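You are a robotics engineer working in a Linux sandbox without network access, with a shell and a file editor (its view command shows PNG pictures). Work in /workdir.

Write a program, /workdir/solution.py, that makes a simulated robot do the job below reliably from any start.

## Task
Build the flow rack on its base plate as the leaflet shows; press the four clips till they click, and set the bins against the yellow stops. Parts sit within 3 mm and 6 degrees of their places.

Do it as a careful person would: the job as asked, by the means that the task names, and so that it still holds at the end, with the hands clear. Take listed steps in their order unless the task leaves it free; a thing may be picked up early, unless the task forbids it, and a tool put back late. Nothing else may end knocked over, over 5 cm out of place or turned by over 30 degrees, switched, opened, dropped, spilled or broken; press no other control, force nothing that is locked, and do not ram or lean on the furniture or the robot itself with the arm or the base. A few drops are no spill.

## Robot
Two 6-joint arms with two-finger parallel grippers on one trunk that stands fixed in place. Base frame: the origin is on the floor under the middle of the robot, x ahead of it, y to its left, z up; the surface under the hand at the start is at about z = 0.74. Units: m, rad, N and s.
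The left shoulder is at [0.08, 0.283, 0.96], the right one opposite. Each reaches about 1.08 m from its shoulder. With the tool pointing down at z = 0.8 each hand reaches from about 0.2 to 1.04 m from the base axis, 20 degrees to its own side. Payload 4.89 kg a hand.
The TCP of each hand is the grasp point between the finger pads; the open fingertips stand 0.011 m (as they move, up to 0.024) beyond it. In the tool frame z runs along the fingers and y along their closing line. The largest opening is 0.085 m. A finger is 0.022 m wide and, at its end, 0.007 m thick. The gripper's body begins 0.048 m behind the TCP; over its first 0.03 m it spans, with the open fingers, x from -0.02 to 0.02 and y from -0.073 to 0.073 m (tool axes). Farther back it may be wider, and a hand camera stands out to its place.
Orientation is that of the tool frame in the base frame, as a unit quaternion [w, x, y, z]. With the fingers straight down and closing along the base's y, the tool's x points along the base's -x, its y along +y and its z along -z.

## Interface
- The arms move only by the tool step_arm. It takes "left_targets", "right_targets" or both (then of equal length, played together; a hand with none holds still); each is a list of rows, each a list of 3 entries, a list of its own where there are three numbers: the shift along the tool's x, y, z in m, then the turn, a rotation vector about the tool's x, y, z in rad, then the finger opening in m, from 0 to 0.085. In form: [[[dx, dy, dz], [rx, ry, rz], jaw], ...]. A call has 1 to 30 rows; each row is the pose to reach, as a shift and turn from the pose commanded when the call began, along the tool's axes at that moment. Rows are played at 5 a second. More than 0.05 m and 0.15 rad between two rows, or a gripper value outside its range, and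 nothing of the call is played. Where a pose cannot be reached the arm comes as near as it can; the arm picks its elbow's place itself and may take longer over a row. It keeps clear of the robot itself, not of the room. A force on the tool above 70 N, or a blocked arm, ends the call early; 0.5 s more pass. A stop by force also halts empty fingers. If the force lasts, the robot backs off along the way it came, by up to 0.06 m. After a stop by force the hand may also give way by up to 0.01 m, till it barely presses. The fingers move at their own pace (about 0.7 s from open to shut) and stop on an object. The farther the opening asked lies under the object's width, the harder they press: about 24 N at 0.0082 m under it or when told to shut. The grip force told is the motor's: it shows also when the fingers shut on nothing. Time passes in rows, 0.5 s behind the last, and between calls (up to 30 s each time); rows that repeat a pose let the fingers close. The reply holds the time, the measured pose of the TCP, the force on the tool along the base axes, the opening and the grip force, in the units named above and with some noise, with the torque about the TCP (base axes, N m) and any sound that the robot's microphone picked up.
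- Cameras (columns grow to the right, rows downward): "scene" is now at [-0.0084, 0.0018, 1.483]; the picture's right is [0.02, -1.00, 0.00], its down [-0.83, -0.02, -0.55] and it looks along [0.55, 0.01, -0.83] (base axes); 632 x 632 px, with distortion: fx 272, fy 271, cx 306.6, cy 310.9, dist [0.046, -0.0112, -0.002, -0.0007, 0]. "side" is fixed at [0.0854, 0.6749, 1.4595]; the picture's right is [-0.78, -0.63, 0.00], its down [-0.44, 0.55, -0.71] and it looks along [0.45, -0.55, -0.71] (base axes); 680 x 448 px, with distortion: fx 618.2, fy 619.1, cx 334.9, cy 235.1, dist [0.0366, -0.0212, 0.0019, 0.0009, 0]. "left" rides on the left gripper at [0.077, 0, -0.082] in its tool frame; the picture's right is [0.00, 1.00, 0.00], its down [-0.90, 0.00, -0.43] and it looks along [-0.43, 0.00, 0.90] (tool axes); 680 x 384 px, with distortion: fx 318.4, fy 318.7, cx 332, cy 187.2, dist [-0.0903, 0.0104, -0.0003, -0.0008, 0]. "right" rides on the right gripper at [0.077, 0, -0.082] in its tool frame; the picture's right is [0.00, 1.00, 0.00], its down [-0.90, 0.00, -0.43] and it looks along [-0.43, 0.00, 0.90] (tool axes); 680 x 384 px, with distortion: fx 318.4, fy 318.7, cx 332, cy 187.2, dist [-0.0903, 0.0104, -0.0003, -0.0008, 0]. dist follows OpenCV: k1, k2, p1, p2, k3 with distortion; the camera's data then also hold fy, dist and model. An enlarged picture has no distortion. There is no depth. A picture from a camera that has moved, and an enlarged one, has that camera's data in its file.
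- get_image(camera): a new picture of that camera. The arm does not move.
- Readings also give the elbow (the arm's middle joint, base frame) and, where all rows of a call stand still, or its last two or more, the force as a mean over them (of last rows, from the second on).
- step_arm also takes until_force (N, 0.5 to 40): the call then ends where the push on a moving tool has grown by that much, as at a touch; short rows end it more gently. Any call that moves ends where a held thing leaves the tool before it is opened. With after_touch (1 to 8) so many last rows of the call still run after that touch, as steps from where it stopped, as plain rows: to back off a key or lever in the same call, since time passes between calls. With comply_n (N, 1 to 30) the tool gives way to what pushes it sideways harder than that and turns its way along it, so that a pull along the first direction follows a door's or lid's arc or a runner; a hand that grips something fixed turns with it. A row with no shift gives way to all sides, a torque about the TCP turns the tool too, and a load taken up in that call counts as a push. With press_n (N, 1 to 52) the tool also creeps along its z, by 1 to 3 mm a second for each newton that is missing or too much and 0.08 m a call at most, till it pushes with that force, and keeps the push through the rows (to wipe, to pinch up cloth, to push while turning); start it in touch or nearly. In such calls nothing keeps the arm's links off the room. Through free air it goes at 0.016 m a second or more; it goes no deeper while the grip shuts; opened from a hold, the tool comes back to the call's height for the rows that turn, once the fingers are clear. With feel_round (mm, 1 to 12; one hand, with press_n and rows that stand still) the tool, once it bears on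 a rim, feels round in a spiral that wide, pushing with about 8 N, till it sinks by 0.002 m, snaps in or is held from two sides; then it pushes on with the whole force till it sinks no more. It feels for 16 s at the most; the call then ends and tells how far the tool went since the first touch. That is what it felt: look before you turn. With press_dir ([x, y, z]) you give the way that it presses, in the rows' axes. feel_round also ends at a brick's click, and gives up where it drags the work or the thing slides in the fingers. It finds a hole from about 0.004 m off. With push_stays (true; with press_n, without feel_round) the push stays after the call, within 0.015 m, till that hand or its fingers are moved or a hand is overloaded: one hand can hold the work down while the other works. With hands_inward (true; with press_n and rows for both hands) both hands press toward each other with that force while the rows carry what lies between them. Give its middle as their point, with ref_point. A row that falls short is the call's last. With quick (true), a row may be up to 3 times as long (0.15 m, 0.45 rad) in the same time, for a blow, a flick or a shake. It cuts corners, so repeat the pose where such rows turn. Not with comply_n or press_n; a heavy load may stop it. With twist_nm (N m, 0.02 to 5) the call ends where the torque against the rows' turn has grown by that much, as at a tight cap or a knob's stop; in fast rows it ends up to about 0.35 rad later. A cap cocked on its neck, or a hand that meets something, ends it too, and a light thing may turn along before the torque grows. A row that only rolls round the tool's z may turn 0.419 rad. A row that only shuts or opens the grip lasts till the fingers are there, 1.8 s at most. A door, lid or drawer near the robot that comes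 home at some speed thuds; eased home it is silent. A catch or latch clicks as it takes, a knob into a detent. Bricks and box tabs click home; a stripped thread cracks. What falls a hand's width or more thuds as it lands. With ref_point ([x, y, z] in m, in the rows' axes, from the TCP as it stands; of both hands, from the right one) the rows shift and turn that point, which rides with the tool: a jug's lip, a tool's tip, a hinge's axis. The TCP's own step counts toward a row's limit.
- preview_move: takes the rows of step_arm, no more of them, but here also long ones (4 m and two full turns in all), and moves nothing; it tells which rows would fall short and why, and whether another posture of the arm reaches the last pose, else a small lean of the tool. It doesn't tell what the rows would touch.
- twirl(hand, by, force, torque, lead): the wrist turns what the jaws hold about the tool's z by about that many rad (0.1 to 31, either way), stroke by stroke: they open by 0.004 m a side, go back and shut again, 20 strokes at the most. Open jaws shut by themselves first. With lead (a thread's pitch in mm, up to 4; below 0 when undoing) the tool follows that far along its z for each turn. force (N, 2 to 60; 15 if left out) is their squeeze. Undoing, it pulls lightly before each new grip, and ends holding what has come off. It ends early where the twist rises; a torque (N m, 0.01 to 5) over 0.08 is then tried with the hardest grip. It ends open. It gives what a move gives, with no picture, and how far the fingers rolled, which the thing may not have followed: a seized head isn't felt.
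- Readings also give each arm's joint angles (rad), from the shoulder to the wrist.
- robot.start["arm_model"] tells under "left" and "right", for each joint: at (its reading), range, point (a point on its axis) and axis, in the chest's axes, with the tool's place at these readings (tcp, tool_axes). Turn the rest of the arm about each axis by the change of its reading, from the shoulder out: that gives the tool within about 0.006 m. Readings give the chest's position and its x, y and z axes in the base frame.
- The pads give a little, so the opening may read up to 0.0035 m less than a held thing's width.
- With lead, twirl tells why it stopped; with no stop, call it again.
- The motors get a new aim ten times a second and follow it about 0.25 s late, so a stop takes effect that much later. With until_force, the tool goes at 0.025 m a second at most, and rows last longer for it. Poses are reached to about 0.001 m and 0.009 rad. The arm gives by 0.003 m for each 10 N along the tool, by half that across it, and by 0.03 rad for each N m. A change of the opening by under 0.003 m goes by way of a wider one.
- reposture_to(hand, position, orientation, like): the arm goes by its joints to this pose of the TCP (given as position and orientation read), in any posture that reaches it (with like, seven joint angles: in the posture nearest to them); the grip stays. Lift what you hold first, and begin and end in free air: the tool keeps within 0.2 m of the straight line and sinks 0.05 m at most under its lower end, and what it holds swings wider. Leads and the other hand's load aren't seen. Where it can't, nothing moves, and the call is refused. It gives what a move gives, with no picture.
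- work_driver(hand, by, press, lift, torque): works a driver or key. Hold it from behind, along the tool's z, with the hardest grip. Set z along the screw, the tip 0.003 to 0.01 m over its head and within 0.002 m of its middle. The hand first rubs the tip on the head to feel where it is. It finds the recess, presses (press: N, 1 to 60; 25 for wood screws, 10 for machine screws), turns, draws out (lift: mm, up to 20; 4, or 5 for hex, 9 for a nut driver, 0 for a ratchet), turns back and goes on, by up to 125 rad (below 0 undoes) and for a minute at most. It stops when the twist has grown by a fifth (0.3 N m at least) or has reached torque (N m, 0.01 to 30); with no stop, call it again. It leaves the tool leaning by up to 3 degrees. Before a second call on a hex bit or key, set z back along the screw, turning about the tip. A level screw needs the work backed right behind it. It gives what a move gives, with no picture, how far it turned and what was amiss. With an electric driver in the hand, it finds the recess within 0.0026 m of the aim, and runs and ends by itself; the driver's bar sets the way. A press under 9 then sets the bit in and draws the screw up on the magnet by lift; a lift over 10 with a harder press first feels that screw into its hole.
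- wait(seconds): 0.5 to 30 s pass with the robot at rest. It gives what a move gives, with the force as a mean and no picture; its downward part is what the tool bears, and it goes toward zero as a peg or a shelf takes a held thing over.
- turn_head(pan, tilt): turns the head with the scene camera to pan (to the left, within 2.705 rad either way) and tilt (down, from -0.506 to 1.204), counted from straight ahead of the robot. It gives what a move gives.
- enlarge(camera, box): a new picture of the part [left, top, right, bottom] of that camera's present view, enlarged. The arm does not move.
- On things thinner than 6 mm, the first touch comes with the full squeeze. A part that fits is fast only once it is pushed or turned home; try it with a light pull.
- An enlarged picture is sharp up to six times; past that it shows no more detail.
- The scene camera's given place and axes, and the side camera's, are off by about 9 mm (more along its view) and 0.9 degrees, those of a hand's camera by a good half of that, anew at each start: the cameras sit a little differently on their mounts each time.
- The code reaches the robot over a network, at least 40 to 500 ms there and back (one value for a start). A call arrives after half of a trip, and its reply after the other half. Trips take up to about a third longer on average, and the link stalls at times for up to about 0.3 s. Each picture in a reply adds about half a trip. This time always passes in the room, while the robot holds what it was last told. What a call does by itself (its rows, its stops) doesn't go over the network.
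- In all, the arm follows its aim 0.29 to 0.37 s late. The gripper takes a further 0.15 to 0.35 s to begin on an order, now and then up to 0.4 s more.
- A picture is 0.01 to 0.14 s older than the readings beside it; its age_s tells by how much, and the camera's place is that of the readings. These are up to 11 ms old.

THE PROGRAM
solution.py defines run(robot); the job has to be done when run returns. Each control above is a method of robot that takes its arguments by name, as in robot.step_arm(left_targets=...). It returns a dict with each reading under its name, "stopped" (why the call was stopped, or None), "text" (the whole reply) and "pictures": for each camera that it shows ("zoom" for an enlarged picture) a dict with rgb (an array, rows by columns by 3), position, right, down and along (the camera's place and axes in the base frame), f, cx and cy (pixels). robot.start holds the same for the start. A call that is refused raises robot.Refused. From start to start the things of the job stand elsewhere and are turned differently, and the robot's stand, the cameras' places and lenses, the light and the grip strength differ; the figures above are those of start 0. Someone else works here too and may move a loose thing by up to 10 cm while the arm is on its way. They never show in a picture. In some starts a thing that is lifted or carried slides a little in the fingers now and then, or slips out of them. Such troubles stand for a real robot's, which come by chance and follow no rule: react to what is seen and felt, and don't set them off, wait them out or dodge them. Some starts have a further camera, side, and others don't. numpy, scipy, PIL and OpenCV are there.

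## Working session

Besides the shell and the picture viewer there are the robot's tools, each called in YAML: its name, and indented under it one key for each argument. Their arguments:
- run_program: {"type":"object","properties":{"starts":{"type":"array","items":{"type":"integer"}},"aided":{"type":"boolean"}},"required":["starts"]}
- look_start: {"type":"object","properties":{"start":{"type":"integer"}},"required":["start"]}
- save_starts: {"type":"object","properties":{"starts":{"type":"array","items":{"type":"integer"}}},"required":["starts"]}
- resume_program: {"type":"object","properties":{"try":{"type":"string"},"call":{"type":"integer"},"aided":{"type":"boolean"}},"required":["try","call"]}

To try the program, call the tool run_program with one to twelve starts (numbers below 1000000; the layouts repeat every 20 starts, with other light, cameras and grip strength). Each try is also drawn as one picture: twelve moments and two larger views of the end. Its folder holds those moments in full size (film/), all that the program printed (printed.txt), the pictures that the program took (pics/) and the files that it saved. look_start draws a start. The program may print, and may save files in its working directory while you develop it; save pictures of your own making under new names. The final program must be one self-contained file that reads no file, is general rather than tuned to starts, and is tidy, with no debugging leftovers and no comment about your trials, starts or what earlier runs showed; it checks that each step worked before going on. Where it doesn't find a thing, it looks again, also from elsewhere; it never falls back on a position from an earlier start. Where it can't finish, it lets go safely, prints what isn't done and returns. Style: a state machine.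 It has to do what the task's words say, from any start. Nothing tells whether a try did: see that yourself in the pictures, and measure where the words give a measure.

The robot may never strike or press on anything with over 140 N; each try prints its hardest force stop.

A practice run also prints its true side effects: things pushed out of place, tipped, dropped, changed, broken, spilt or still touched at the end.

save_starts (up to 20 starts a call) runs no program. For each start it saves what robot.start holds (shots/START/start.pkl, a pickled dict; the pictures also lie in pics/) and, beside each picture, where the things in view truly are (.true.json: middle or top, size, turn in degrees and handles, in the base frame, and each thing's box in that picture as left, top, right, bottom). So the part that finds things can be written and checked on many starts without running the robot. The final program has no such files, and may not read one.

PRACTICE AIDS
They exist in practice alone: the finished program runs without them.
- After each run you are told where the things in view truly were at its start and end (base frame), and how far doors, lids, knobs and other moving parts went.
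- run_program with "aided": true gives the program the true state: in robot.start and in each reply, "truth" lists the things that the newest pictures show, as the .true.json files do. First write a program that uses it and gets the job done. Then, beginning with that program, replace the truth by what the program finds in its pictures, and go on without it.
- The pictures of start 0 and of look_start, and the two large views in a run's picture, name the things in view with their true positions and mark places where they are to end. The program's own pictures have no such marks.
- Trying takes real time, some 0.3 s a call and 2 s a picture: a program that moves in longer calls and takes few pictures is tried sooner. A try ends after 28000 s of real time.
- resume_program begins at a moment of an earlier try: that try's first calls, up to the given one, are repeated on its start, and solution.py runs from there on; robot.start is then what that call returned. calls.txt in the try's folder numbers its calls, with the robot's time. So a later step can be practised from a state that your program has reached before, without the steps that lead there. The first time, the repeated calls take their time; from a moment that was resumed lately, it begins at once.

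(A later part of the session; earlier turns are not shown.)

View /tmp/a.png

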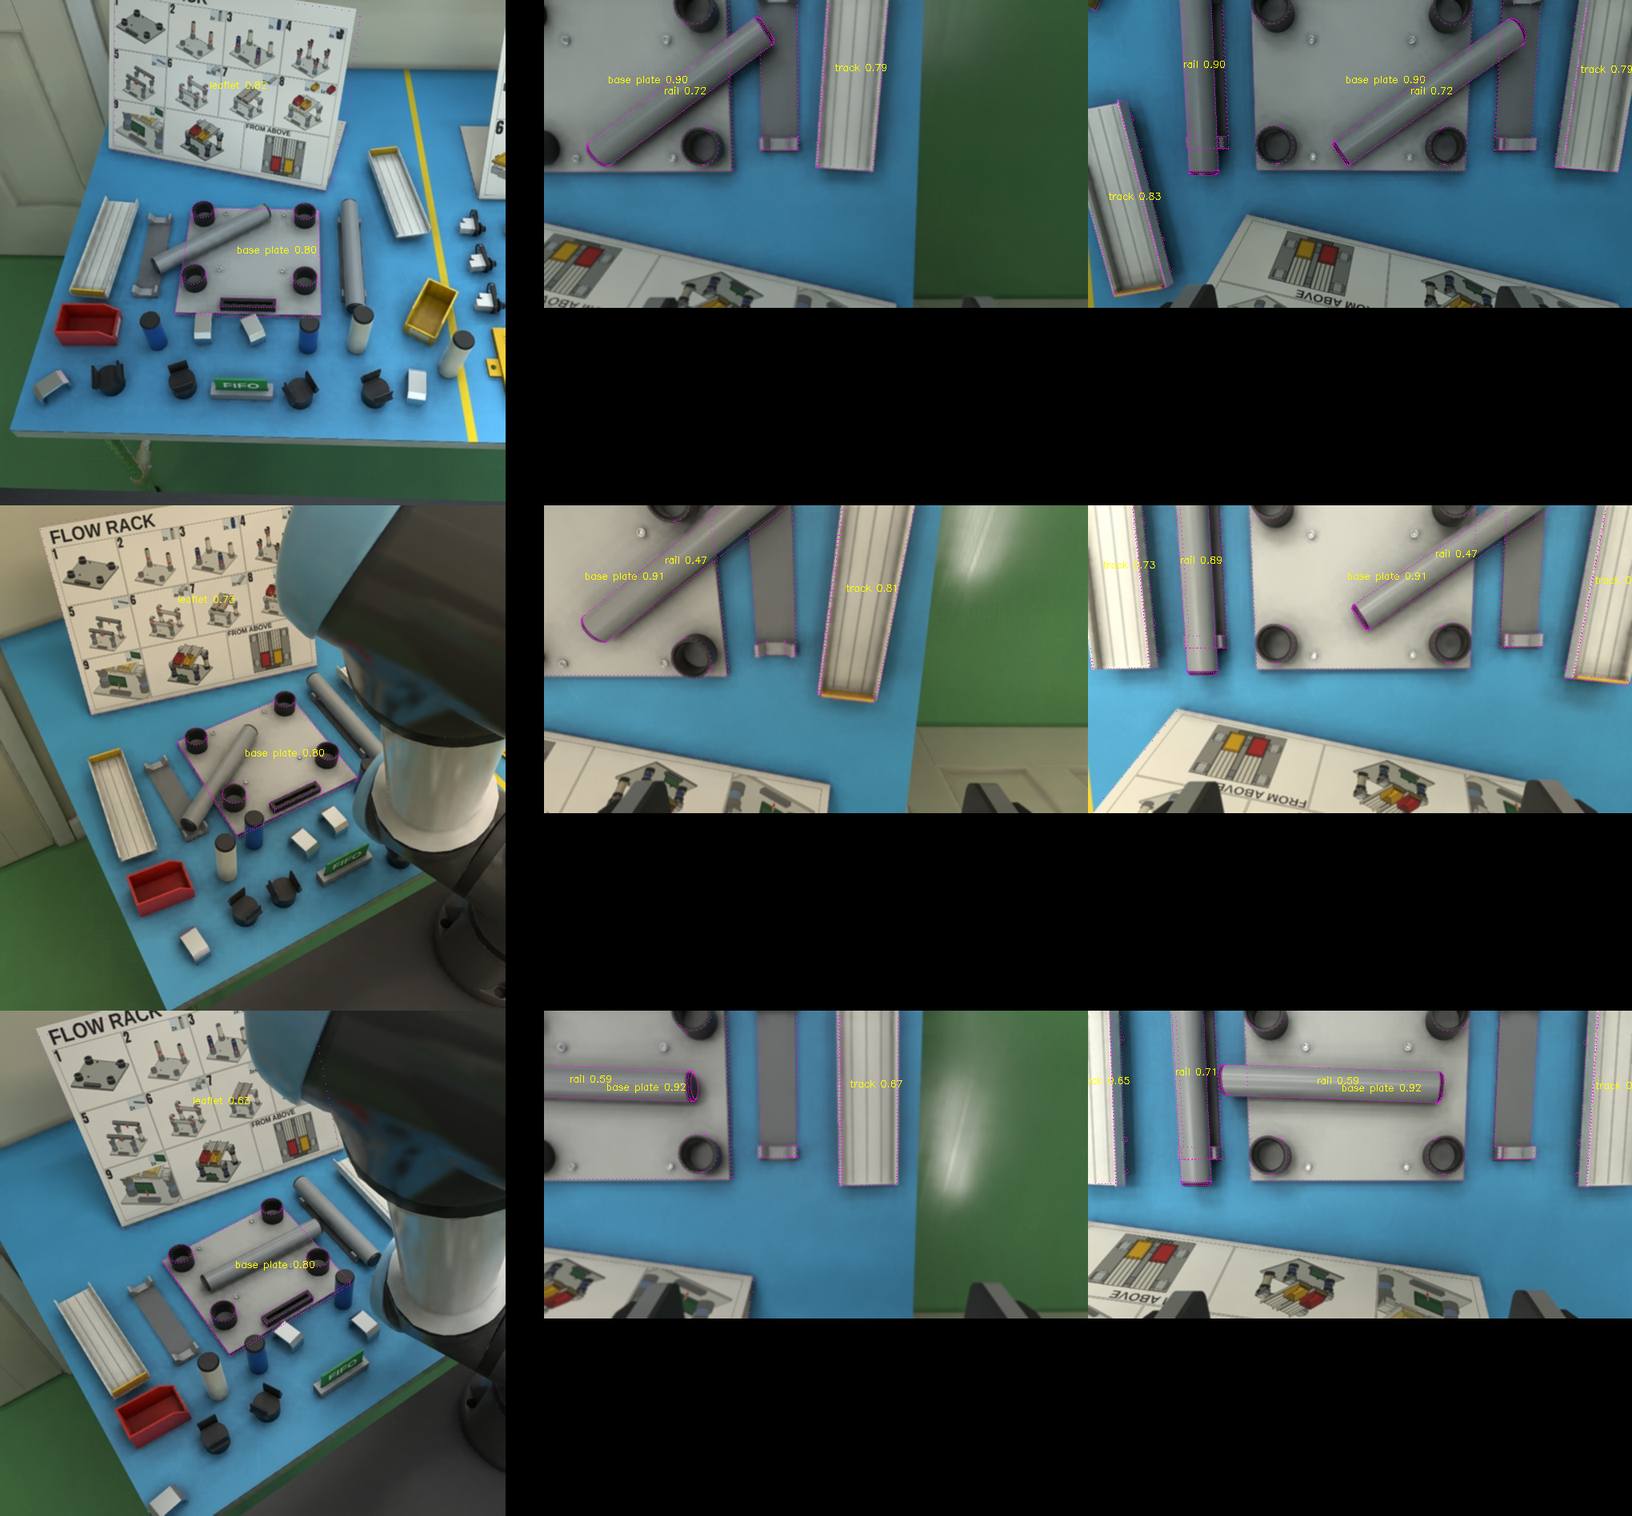

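```bash
cd /workdir && ls -la . src dev runs && wc -l src/*.py
```

```text
.:
total 44
drwxr-xr-x  8 agent agent 4096 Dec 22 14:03 .
drwxr-xr-x 22 root  root  4096 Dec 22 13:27 ..
drwxr-xr-x  2 agent agent 4096 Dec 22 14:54 dev
drwxr-xr-x  2 agent agent 4096 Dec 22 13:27 pics
drwxr-xr-x 10 agent agent 4096 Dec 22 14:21 runs
drwxr-xr-x 22 agent agent 4096 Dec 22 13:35 shots
-rw-r--r--  1 agent agent 5638 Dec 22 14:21 solution.py
drwxr-xr-x  2 agent agent 4096 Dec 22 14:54 src
drwxr-xr-x  3 agent agent 4096 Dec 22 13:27 start0

dev:
total 88
drwxr-xr-x 2 agent agent 4096 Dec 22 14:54 .
drwxr-xr-x 8 agent agent 4096 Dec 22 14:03 ..
-rw-r--r-- 1 agent agent 2060 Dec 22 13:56 ba.py
-rw-r--r-- 1 agent agent  320 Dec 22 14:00 data.py
-rw-r--r-- 1 agent agent 1401 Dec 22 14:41 layouts.py
-rw-r--r-- 1 agent agent 1649 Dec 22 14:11 lib.py
-rw-r--r-- 1 agent agent 2701 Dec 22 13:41 mini.py
-rw-r--r-- 1 agent agent  480 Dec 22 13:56 mount0.pkl
-rw-r--r-- 1 agent agent 2191 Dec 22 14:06 mounts.pkl
-rw-r--r-- 1 agent agent 2599 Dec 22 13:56 ortho.py
-rw-r--r-- 1 agent agent 3299 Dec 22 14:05 pba.py
-rw-r--r-- 1 agent agent  433 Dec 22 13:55 sheet.py
-rw-r--r-- 1 agent agent  896 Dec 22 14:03 t1.py
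-rw-r--r-- 1 agent agent 1828 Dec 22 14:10 t2.py
-rw-r--r-- 1 agent agent 1694 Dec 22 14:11 t3.py
-rw-r--r-- 1 agent agent 1114 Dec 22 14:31 t4.py
-rw-r--r-- 1 agent agent  680 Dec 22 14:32 t5.py
-rw-r--r-- 1 agent agent 1734 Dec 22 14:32 t6.py
-rw-r--r-- 1 agent agent  640 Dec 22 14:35 t7.py
-rw-r--r-- 1 agent agent 1365 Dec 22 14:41 t8.py
-rw-r--r-- 1 agent agent 1822 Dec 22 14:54 t9.py
-rw-r--r-- 1 agent agent 1240 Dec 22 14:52 tplan.py

runs:
total 40
drwxr-xr-x 10 agent agent 4096 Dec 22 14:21 .
drwxr-xr-x  8 agent agent 4096 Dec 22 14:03 ..
drwxr-xr-x  4 agent agent 4096 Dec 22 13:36 002_start0
drwxr-xr-x  4 agent agent 4096 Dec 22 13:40 003_start0
drwxr-xr-x  4 agent agent 4096 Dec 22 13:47 004_start0
drwxr-xr-x  4 agent agent 4096 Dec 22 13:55 005_start0
drwxr-xr-x  4 agent agent 4096 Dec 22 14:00 006_start100
drwxr-xr-x  4 agent agent 4096 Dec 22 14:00 006_start105
drwxr-xr-x  4 agent agent 4096 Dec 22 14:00 006_start118
drwxr-xr-x  4 agent agent 4096 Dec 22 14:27 007_start0

src:
total 104
drwxr-xr-x 2 agent agent  4096 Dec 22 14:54 .
drwxr-xr-x 8 agent agent  4096 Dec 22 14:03 ..
-rw-r--r-- 1 agent agent  9051 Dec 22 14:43 a_geometry.py
-rw-r--r-- 1 agent agent  5318 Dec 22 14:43 b_models.py
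-rw-r--r-- 1 agent agent  6476 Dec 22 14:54 c_kinds.py
-rw-r--r-- 1 agent agent 16324 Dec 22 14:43 d_vision.py
-rw-r--r-- 1 agent agent  7650 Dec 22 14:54 e_arm.py
-rw-r--r-- 1 agent agent  9029 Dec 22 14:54 f_bench.py
-rw-r--r-- 1 agent agent  9879 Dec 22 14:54 g_planner.py
-rw-r--r-- 1 agent agent 17302 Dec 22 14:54 h_job.py
  241 src/a_geometry.py
  105 src/b_models.py
  137 src/c_kinds.py
  324 src/d_vision.py
  160 src/e_arm.py
  176 src/f_bench.py
  196 src/g_planner.py
  384 src/h_job.py
 1723 total
```

```bash
cd /workdir && cat src/a_*.py src/b_*.py src/c_*.py
```

```text
"""Builds the flow rack on its base plate, in the leaflet's order.

Every part has a small solid model. The models are fitted to the edges in the cameras' pictures to
find the parts, to see how they sit in the fingers and to check them once they are placed. The same
models keep the hands clear of everything else. A state machine (class Job) runs the work.

Lengths are in metres unless multiplied by MM. A pose is a 4 x 4 matrix. The rack's frame has its
origin on the table between the four sockets, x toward the tall posts and z up.
"""
import itertools
from collections import Counter
from dataclasses import dataclass
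from enum import Enum, auto
from functools import cached_property, lru_cache

import cv2
import numpy as np
from scipy.optimize import least_squares
from scipy.spatial import ConvexHull
from scipy.spatial.transform import Rotation

MM = 0.001
DEG = np.pi / 180
X, Y, Z = np.eye(3)


# ---------------------------------------------------------------------------------------- geometry

def pose(position=(0, 0, 0), rotvec=(0, 0, 0)):
    matrix = np.eye(4)
    matrix[:3, :3] = cv2.Rodrigues(np.array(rotvec, float))[0]
    matrix[:3, 3] = position
    return matrix


def turn(axis, angle):
    return pose(rotvec=axis * angle)


def inverse(matrix):
    return np.linalg.inv(matrix)


def moved(matrix, points):
    return points @ matrix[:3, :3].T + matrix[:3, 3]


def turned(matrix, vectors):
    return vectors @ matrix[:3, :3].T


def rotvec_of(matrix):
    return Rotation.from_matrix(matrix[:3, :3]).as_rotvec()


def length(vectors):
    return np.linalg.norm(vectors, axis=-1)


def unit(vectors):
    return vectors / np.maximum(length(vectors), 1e-12)[..., None]


def nudged(matrix, change, axes=np.eye(4)):
    """The pose shifted by change[:3] and turned about its own origin by change[3:], in given axes."""
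    result = pose(rotvec=turned(axes, change[3:])) @ matrix
    result[:3, 3] = matrix[:3, 3] + turned(axes, change[:3])
    return result


def shifted(matrix, shift):
    return pose(shift) @ matrix


def apart(first, second):
    """The distance and the angle between two poses."""
    step = inverse(first) @ second
    return length(step[:3, 3]), length(rotvec_of(step))


def wrapped(angle):
    return (angle + np.pi) % (2 * np.pi) - np.pi


def heading_of(matrix):
    return np.arctan2(-matrix[0, 1], matrix[1, 1])


def line(start, end, step):
    """Poses along the straight way from start to end, no more than step apart."""
    change = np.append(end[:3, 3] - start[:3, 3], rotvec_of(end @ inverse(start)))
    count = int(max(length(change[:3]) / step, length(change[3:]) / 0.1)) + 1
    return [nudged(start, change * (k + 1) / count) for k in range(count)]


def thinned(indices, count):
    """At most count of the indices, evenly spread."""
    if len(indices) <= count:
        return indices
    return indices[np.linspace(0, len(indices) - 1, count).astype(int)]


def box(x, y, z):
    """Corners of a box, from its spans in mm."""
    return np.array(list(itertools.product(x, y, z))) * MM


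def prism(outline, half_width):
    """Corners of an outline in x and z (mm), drawn out along y."""
    return np.array([(x, y, z) for x, z in outline for y in (-half_width, half_width)]) * MM


def lathed(outline, sides=24):
    """Corners of a round body about z, from pairs of radius and z in mm."""
    angles = np.arange(sides) * 2 * np.pi / sides
    return np.array([(r * np.cos(a), r * np.sin(a), z) for r, z in outline for a in angles]) * MM


class Shape:
    """A rigid body made of convex solids, each given as its colour and its corners."""

    def __init__(self, solids, spacing=2 * MM):
        self.solids = solids
        self.spacing = spacing
        self.hulls = [ConvexHull(corners) for _, corners in solids]
        planes = [np.unique(hull.equations.round(6), axis=0) for hull in self.hulls]
        self.planes = np.concatenate(planes)
        self.first_planes = np.cumsum([0] + [len(p) for p in planes[:-1]])
        self.corners = np.concatenate([corners for _, corners in solids])
        self.low, self.high = self.corners.min(0), self.corners.max(0)
        self.radius = length(self.corners).max()

    def distance(self, points):
        """How far each point lies outside the body, at least; below zero inside it."""
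        heights = points @ self.planes[:, :3].T + self.planes[:, 3]
        return np.maximum.reduceat(heights, self.first_planes, axis=1).min(1)

    def hides(self, points, eye, swell):
        """Whether the body, grown by swell, lies between each point and the eye."""
        heights = points @ self.planes[:, :3].T + self.planes[:, 3] - swell
        rates = (eye - points) @ self.planes[:, :3].T + 1e-12
        crossing = -heights / rates
        enters = np.maximum.reduceat(np.where(rates < 0, crossing, 0), self.first_planes, axis=1)
        leaves = np.minimum.reduceat(np.where(rates > 0, crossing, 1), self.first_planes, axis=1)
        return (enters < leaves).any(1)

    @cached_property
    def edges(self):
        """Points along the outer edges: places, directions and the normals of the two faces."""
        samples = []
        for hull in self.hulls:
            for face, neighbours in enumerate(hull.neighbors):
                for corner, other in enumerate(neighbours):
                    first, second = hull.equations[[face, other], :3]
                    if other < face or first @ second > 0.9999:
                        continue
                    a, b = hull.points[np.delete(hull.simplices[face], corner)]
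                    count = int(round(length(b - a) / self.spacing))
                    samples += [(a + (b - a) * (k + 0.5) / count, unit(b - a), first, second)
                                for k in range(count)]
        points, directions, first, second = map(np.array, zip(*samples))
        bare = np.ones(len(points), bool)
        for normal, other in ((first, second), (second, first)):
            onward = unit(other - normal * np.sum(normal * other, 1, keepdims=True))
            bare &= self.distance(points + 0.5 * MM * onward) > 0.02 * MM
        return points[bare], directions[bare], first[bare], second[bare]

    @cached_property
    def skin(self):
        """Points spread over the outer faces: places, normals and colours."""
        points, normals, colours = [], [], []
        for (colour, _), hull in zip(self.solids, self.hulls):
            a, b, c = hull.points[hull.simplices].transpose(1, 0, 2)
            areas = np.cumsum(length(np.cross(b - a, c - a)) / 2)
            count = int(areas[-1] / (1.5 * self.spacing) ** 2) + 1
            faces = np.searchsorted(areas, (np.arange(count) + 0.5) * areas[-1] / count)
            shares = np.outer(np.arange(1, count + 1), (0.7548777, 0.5698403)) % 1
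            shares = np.where(shares.sum(1, keepdims=True) > 1, 1 - shares, shares)
            points.append(a[faces] + shares[:, :1] * (b - a)[faces] + shares[:, 1:] * (c - a)[faces])
            normals.append(hull.equations[faces, :3])
            colours += [colour] * count
        points, normals = np.concatenate(points), np.concatenate(normals)
        bare = self.distance(points + 0.2 * MM * normals) > 0
        return points[bare], normals[bare], np.array(colours)[bare]

    @cached_property
    def probes(self):
        """The points that stand for the body when its room is checked."""
        return np.concatenate([self.skin[0], self.edges[0][::2], self.corners])


@dataclass(eq=False)
class Thing:
    """A shape at a pose. Parts of the rack also have a kind."""
    shape: Shape
    pose: np.ndarray
    kind: "Kind" = None
    score: float = 0.0

    @property
    def position(self):
        return self.pose[:3, 3]

    @property
    def corners(self):
        return moved(self.pose, self.shape.corners)

    @property
    def bottom(self):
        return self.corners[:, 2].min()

    @property
    def top(self):
        return self.corners[:, 2].max()

    def at(self, new_pose):
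        return Thing(self.shape, new_pose, self.kind)

    def standing_on(self, height):
        return self.at(shifted(self.pose, (height - self.bottom) * Z))

    def hides(self, points, eye, swell):
        to_local = inverse(self.pose)
        return self.shape.hides(moved(to_local, points), moved(to_local, eye), swell)

    @cached_property
    def bounds(self):
        return self.corners.min(0), self.corners.max(0)

    def clearance(self, others, enough):
        """The least gap to the other things, counted up to enough."""
        gap = enough
        for other in others:
            reach = max(gap, 0)
            if max(*(other.bounds[0] - self.bounds[1]), *(self.bounds[0] - other.bounds[1])) > reach:
                continue
            points = moved(inverse(other.pose) @ self.pose, self.shape.probes)
            near = ((points > other.shape.low - reach) & (points < other.shape.high + reach)).all(1)
            if near.any():
                gap = min(gap, other.shape.distance(points[near]).min())
        return gap


# ------------------------------------------------------------------------------------------ models

def mirrored(solids, axis):
    """The solids together with their mirror images along the axis."""
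    return solids + [(colour, corners * (1 - 2 * axis)) for colour, corners in solids]


def centred(solids, spacing=2 * MM):
    """A part's shape, with its origin in the middle of its bounds."""
    corners = np.concatenate([corners for _, corners in solids])
    middle = (corners.min(0) + corners.max(0)) / 2
    return Shape([(colour, corners - middle) for colour, corners in solids], spacing)


def pipe_shape(colour, size, attitude=np.eye(4)):
    end = size / 2
    cap = [("black", lathed([(14, end - 4), (14, end - 2), (12, end)]))]
    solids = [(colour, lathed([(13.9, 4 - end), (13.9, end - 4)]))] + mirrored(cap, Z)
    return centred([(paint, turned(attitude, corners)) for paint, corners in solids])


def saddle_shape():
    wall = prism([(14.3, 21), (17.8, 21), (17.8, 42.8), (16.9, 44), (14.3, 38.6)], 13)
    shoulder = prism([(17, 20.7), (21.3, 26), (21.3, 30), (17, 30)], 13)
    cup = lathed([(18, 0), (18, 24)])
    return centred([("black", cup)] + mirrored([("black", wall), ("black", shoulder)], X))


def clip_shape():
    leg = prism([(21.3, 0), (21.3, 19), (19.1, 18), (19.1, 3), (20.6, 0)], 12)
    slant = prism([(21.3, 19), (14.8, 25), (14, 22.8), (19.1, 18)], 12)
    bridge = prism([(14.8, 25), (14, 22.8), (-14, 22.8), (-14.8, 25)], 12)
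    return centred([("grey", bridge)] + mirrored([("mirror", leg), ("mirror", slant)], X))


def track_shape():
    fins = [("mirror", box((x, x + 4), (-20, 20), (0, 19))) for x in (-85.8, -50.6, 47.9, 80.5)]
    floor = ("grey", box((-95, 95), (-28, 28), (19, 22)))
    wall = np.concatenate([box((-95, 95), (25, 28), (22, 31)), box((-95, 95), (27, 28), (34,))])
    stop = ("yellow", box((-95, -91), (-25, 25), (22, 38)))
    return centred([floor, stop] + fins + mirrored([("grey", wall)], Y), 3 * MM)


def bin_shape(colour):
    side = prism([(-40, 0), (40, 0), (40, 42), (-22, 42), (-40, 24)], 1.25) + 22.75 * MM * Y
    floor = box((-40, 40), (-24, 24), (0, 3))
    front = box((-40, -37.5), (-24, 24), (0, 24))
    back = box((37.5, 40), (-24, 24), (0, 42))
    return centred([(colour, c) for c in (floor, front, back)] + mirrored([(colour, side)], Y))


def plate_shape():
    sockets = [("black", lathed([(18.45, 8), (18.45, 33)]) + np.array([x, y, 0]) * MM)
               for x in (-65, 65) for y in (-85, 85)]
    slot = ("black", box((-113.9, -98.2), (-41.9, 41.9), (8, 21)))
    plate = ("grey", box((-117.8, 89.8), (-109.8, 109.8), (0, 8)))
    return Shape([plate, slot] + sockets, 4 * MM)


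def stand_shapes():
    """The rails' cradles beside the plate and the sign's holder before it, in the rack's frame."""
    blocks = [("grey", np.concatenate([box(ends, (8, 19), (0, 6)), box(ends, (15.5, 19), (16,))]))
              for ends in ((-88, -76), (56, 68))]
    cradle = [("grey", box((-88, 68), (-19, 19), (0, 3)))] + mirrored(blocks, Y)
    holder = (mirrored([("grey", box((2, 9), (-42, 42), (0, 17)))], X)
              + mirrored([("grey", box((-2, 2), (36, 42), (0, 17)))], Y))
    return [Shape([(colour, corners + shift) for colour, corners in solids], 4 * MM)
            for solids, shift in ((cradle, 0.16 * Y), (cradle, -0.16 * Y), (holder, -0.24 * X))]


def fingertip(jaw):
    """How far the fingertips stand beyond the TCP at this opening."""
    return np.sqrt(0.0575 ** 2 - (jaw / 2 - 0.0057) ** 2) - 0.033


@lru_cache(maxsize=None)
def gripper_shape(jaw_mm):
    """The gripper with its camera and wrist, in the tool's frame."""
    pad, tip = jaw_mm / 2, fingertip(jaw_mm * MM) / MM
    swing = np.arctan2(tip + 33, pad - 5.7) - np.arctan2(44, 37) - 0.13
    elbow_y, elbow_z = 30.6 + 31.8 * np.cos(swing), -83.5 + 31.8 * np.sin(swing)
    knuckle_y, knuckle_z = 25 + 1.02 * pad, tip - 47 - 0.1 * pad
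    root = box((-14, 14), (pad + 1, pad + 14), (tip - 38, tip - 50))
    knuckle = box((-10, 10), (knuckle_y - 6, knuckle_y + 6), (knuckle_z - 5, knuckle_z + 5))
    elbow = box((-10, 10), (elbow_y - 6, elbow_y + 7), (elbow_z - 10, elbow_z + 5))
    finger = [box((-11, 11), (pad, pad + 7), (tip, tip - 38)),
              np.concatenate([box((-7.5, 7.5), (pad + 7, pad + 11), (tip - 6,)),
                              box((-7.5, 7.5), (pad + 7, pad + 13.3), (tip - 11, tip - 38))]),
              np.concatenate([root, knuckle]),
              np.concatenate([knuckle, elbow]),
              np.concatenate([root, box((-20, 20), (7, 20), (-84, -70)),
                              box((-20, 20), (0.7 * pad + 3, 0.7 * pad + 16), (tip - 60,))])]
    body = [np.concatenate([box((-15, 15), (-20, 20), (-48,)), box((-15, 15), (-42, 42), (-75, -97))]),
            lathed([(38, -96), (40, -200)], 12),
            box((-55, -30), (-16, 16), (-80, -120))]
    camera = [prism([(61, -92), (85, -80), (97, -104), (74, -115)], 16),
              prism([(35, -112), (65, -99), (70, -109), (35, -123)], 8)]
    hand = mirrored([("black", c) for c in finger], Y) + [("black", c) for c in body]
    return Shape(hand, 3 * MM), Shape(hand + [("black", c) for c in camera], 3 * MM)


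def gripper(tool_pose, jaw, with_camera=True):
    return Thing(gripper_shape(round(2 * jaw / MM) / 2)[with_camera], tool_pose)


# ------------------------------------------------------------------------- the parts and the leaflet

UPRIGHT, HALF_TURN = np.eye(4), turn(Z, np.pi)
OVERTURNED, ON_SIDE, ON_END = turn(X, np.pi), turn(X, np.pi / 2), turn(Y, np.pi / 2)


@dataclass(frozen=True, eq=False)
class Hold:
    """A way to hold a part: the tool's pose in the part's frame and the width between the fingers."""
    pose: np.ndarray
    width: float
    cost: float = 0.0


def holds(axis, width, spot, depths, cost=0.0, shifts=(0,)):
    """The holds that close along an axis of the part and come at a spot from all round (in mm).

    The fingertips reach one of the depths beyond the spot. A shift sets the hand along the part toward
    its camera's side, so that the camera sees the end of a long part. Later depths and shifts cost more.
    """
    found, lengthwise = [], np.cross(axis, Z)
    for (deep, depth), (far, shift) in itertools.product(enumerate(depths), enumerate(shifts)):
        for closing, lean in itertools.product((axis, -axis), np.arange(0, 360, 15) * DEG):
            along = turned(turn(axis, lean), -Z)
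            to_camera = np.cross(closing, along)
            tips = np.add(spot, depth * along + shift * np.sign(to_camera @ lengthwise) * lengthwise) * MM
            tool = pose(tips - fingertip(width * MM) * along)
            tool[:3, :3] = np.column_stack([to_camera, closing, along])
            found.append(Hold(tool, width * MM, cost + 1.5 * deep + far))
    return found


@dataclass(frozen=True, eq=False)
class Kind:
    """A kind of thing.

    Rests are the ways it can lie, upright first. Twins are the turns that leave it looking the same,
    besides any turn about its spin axis. Footings are the heights above the table where it may be laid out.
    """
    name: str
    shape: Shape
    rests: tuple = (UPRIGHT,)
    twins: tuple = (UPRIGHT,)
    holds: list = ()
    spin_axis: np.ndarray = None
    footings: tuple = (0.0,)

    @cached_property
    def likenesses(self):
        if self.spin_axis is None:
            return np.array(self.twins)
        return np.array([turn(self.spin_axis, angle) @ twin
                         for twin in self.twins for angle in np.arange(0, 360, 15) * DEG])


def post_kind(name, colour, size):
    return Kind(name, pipe_shape(colour, size), (UPRIGHT, ON_END), (UPRIGHT, OVERTURNED),
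                holds(Y, 28, (0, 0, size / 2 - 20), (14, 6)), spin_axis=Z)


def bin_kind(colour):
    rests = (UPRIGHT, ON_END, ON_SIDE, ON_SIDE.T, ON_END.T, OVERTURNED)
    return Kind(f"{colour} bin", bin_shape(colour), rests,
                holds=holds(Y, 48, (4, 0, 6), (12, 4)) + holds(X, 2.5, (38.75, 0, 10), (8,), 5))


LONG_POST = post_kind("cream post", "grey", 95)
SHORT_POST = post_kind("blue post", "blue", 70)
SADDLE = Kind("saddle", saddle_shape(), (UPRIGHT, ON_SIDE, turn(Y, 83 * DEG), OVERTURNED),
              (UPRIGHT, HALF_TURN),
              holds(X, 42.6, (0, 0, 6), (14, 6)) + holds(X, 35.6, (0, 0, 16), (6,), 2)
              + holds(Y, 36, (0, 0, -8), (7, 1), 2))
RAIL = Kind("rail", pipe_shape("grey", 210, ON_SIDE), twins=(UPRIGHT, HALF_TURN),
            holds=[hold for hold in holds(X, 28, (0, 0, 0), (12, 8, 4.5), shifts=(27, 42, 12, 0, -20))
                   if hold.pose[2, 2] < -0.9], spin_axis=Y, footings=(0, 6 * MM, 8 * MM))
CLIP = Kind("clip", clip_shape(), (UPRIGHT, ON_SIDE, ON_END, OVERTURNED), (UPRIGHT, HALF_TURN),
            holds(X, 42.6, (0, 0, -2), (8, 4, 0)) + holds(Y, 24, (0, 0, 11), (12, 4), 3))
TRACK = Kind("track", track_shape(), (UPRIGHT, turn(X, 67 * DEG), turn(X, -67 * DEG), OVERTURNED),
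             holds=holds(Y, 56, (0, 0, 7), (14, 6, 1), shifts=(18, 32, 0)) + holds(X, 4, (-48.6, 0, -12), (3,), 6))
RED_BIN, YELLOW_BIN = bin_kind("red"), bin_kind("yellow")
SIGN = Kind("sign", centred([("green", box((0, 3), (0, 70), (0, 46)))]), (UPRIGHT, ON_END),
            (UPRIGHT, HALF_TURN), holds(Y, 70, (0, 0, 8), (8, 2, -6)), footings=(3 * MM,))
PLATE = Kind("base plate", plate_shape())
STANDS = stand_shapes()
LEAFLET = Kind("leaflet", centred([("grey", prism([(0, 0), (145, 268), (146, 0)], 211))], 12 * MM))


@dataclass(frozen=True, eq=False)
class Place:
    """Where a part belongs, in the rack's frame, and how it gets there.

    The way in is a list of shifts from the place in the part's axes, the last one just clear of it.
    The part is pushed home with push (N). Play tells how far it can be off once it is in.
    """
    kind: Kind
    where: str
    pose: np.ndarray
    way_in: np.ndarray
    push: float
    play: tuple
    carrier: "Place" = None

    def __str__(self):
        return f"{self.kind.name} ({self.where})"


def leaflet_places():
    """The places of all parts, in the leaflet's order."""
    def place(kind, where, frame, position, way_in, push, play, carrier=None):
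        return Place(kind, where, frame @ pose(np.array(position) * MM), np.array(way_in) * MM, push,
                     tuple(np.array(play) * ((MM,) * 3 + (DEG,) * 3)), carrier)

    ends = (("back", 65, 95), ("front", -65, 70))
    sides = (("left", 1), ("right", -1))
    corners = [(f"{end} {side}", x, 85 * way, size) for end, x, size in ends for side, way in sides]
    slope = pose(108.5 * MM * Z, -np.arctan2(25, 130) * Y)
    posts = [place(LONG_POST if x > 0 else SHORT_POST, where, UPRIGHT, (x, y, 8 + size / 2),
                   [(0, 0, 29)], 12, (2, 2, 0, 0, 0, 0)) for where, x, y, size in corners]
    saddles = [place(SADDLE, where, UPRIGHT, (x, y, size + 10), [(0, 0, 24)], 12, (2, 2, 0, 0, 0, 20))
               for where, x, y, size in corners]
    rails = [place(RAIL, end, UPRIGHT, (x, 0, size + 26), [(0, 0, 24)], 8, (1, 20, 0, 0, 0, 0))
             for end, x, size in ends]
    clips = [place(CLIP, where, UPRIGHT, (x, y, size + 30.7), [(0, 0, 20)], 14, (2, 10, 0, 0, 0, 5))
             for where, x, y, size in corners]
    tracks = [place(TRACK, side, slope, (0, 36.3 * way, 14), [(0, 0, 23)], 6, (2, 20, 0, 0, 0, 5))
              for side, way in sides]
    bins = [place(kind, track.where, track.pose, (-51, 0, 24), [(4, 0, 18)], 3, (20, 3, 0, 0, 0, 3), track)
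            for kind, track in ((YELLOW_BIN, tracks[1]), (RED_BIN, tracks[0]))]
    sign = place(SIGN, "front slot", UPRIGHT, (-106, 0, 31), [(-35, 0, 50), (0, 0, 17)], 6,
                 (2, 10, 0, 0, 0, 3))
    return posts + saddles + rails + clips + tracks + bins + [sign]


PLACES = leaflet_places()
KIT = Counter(place.kind for place in PLACES)
```

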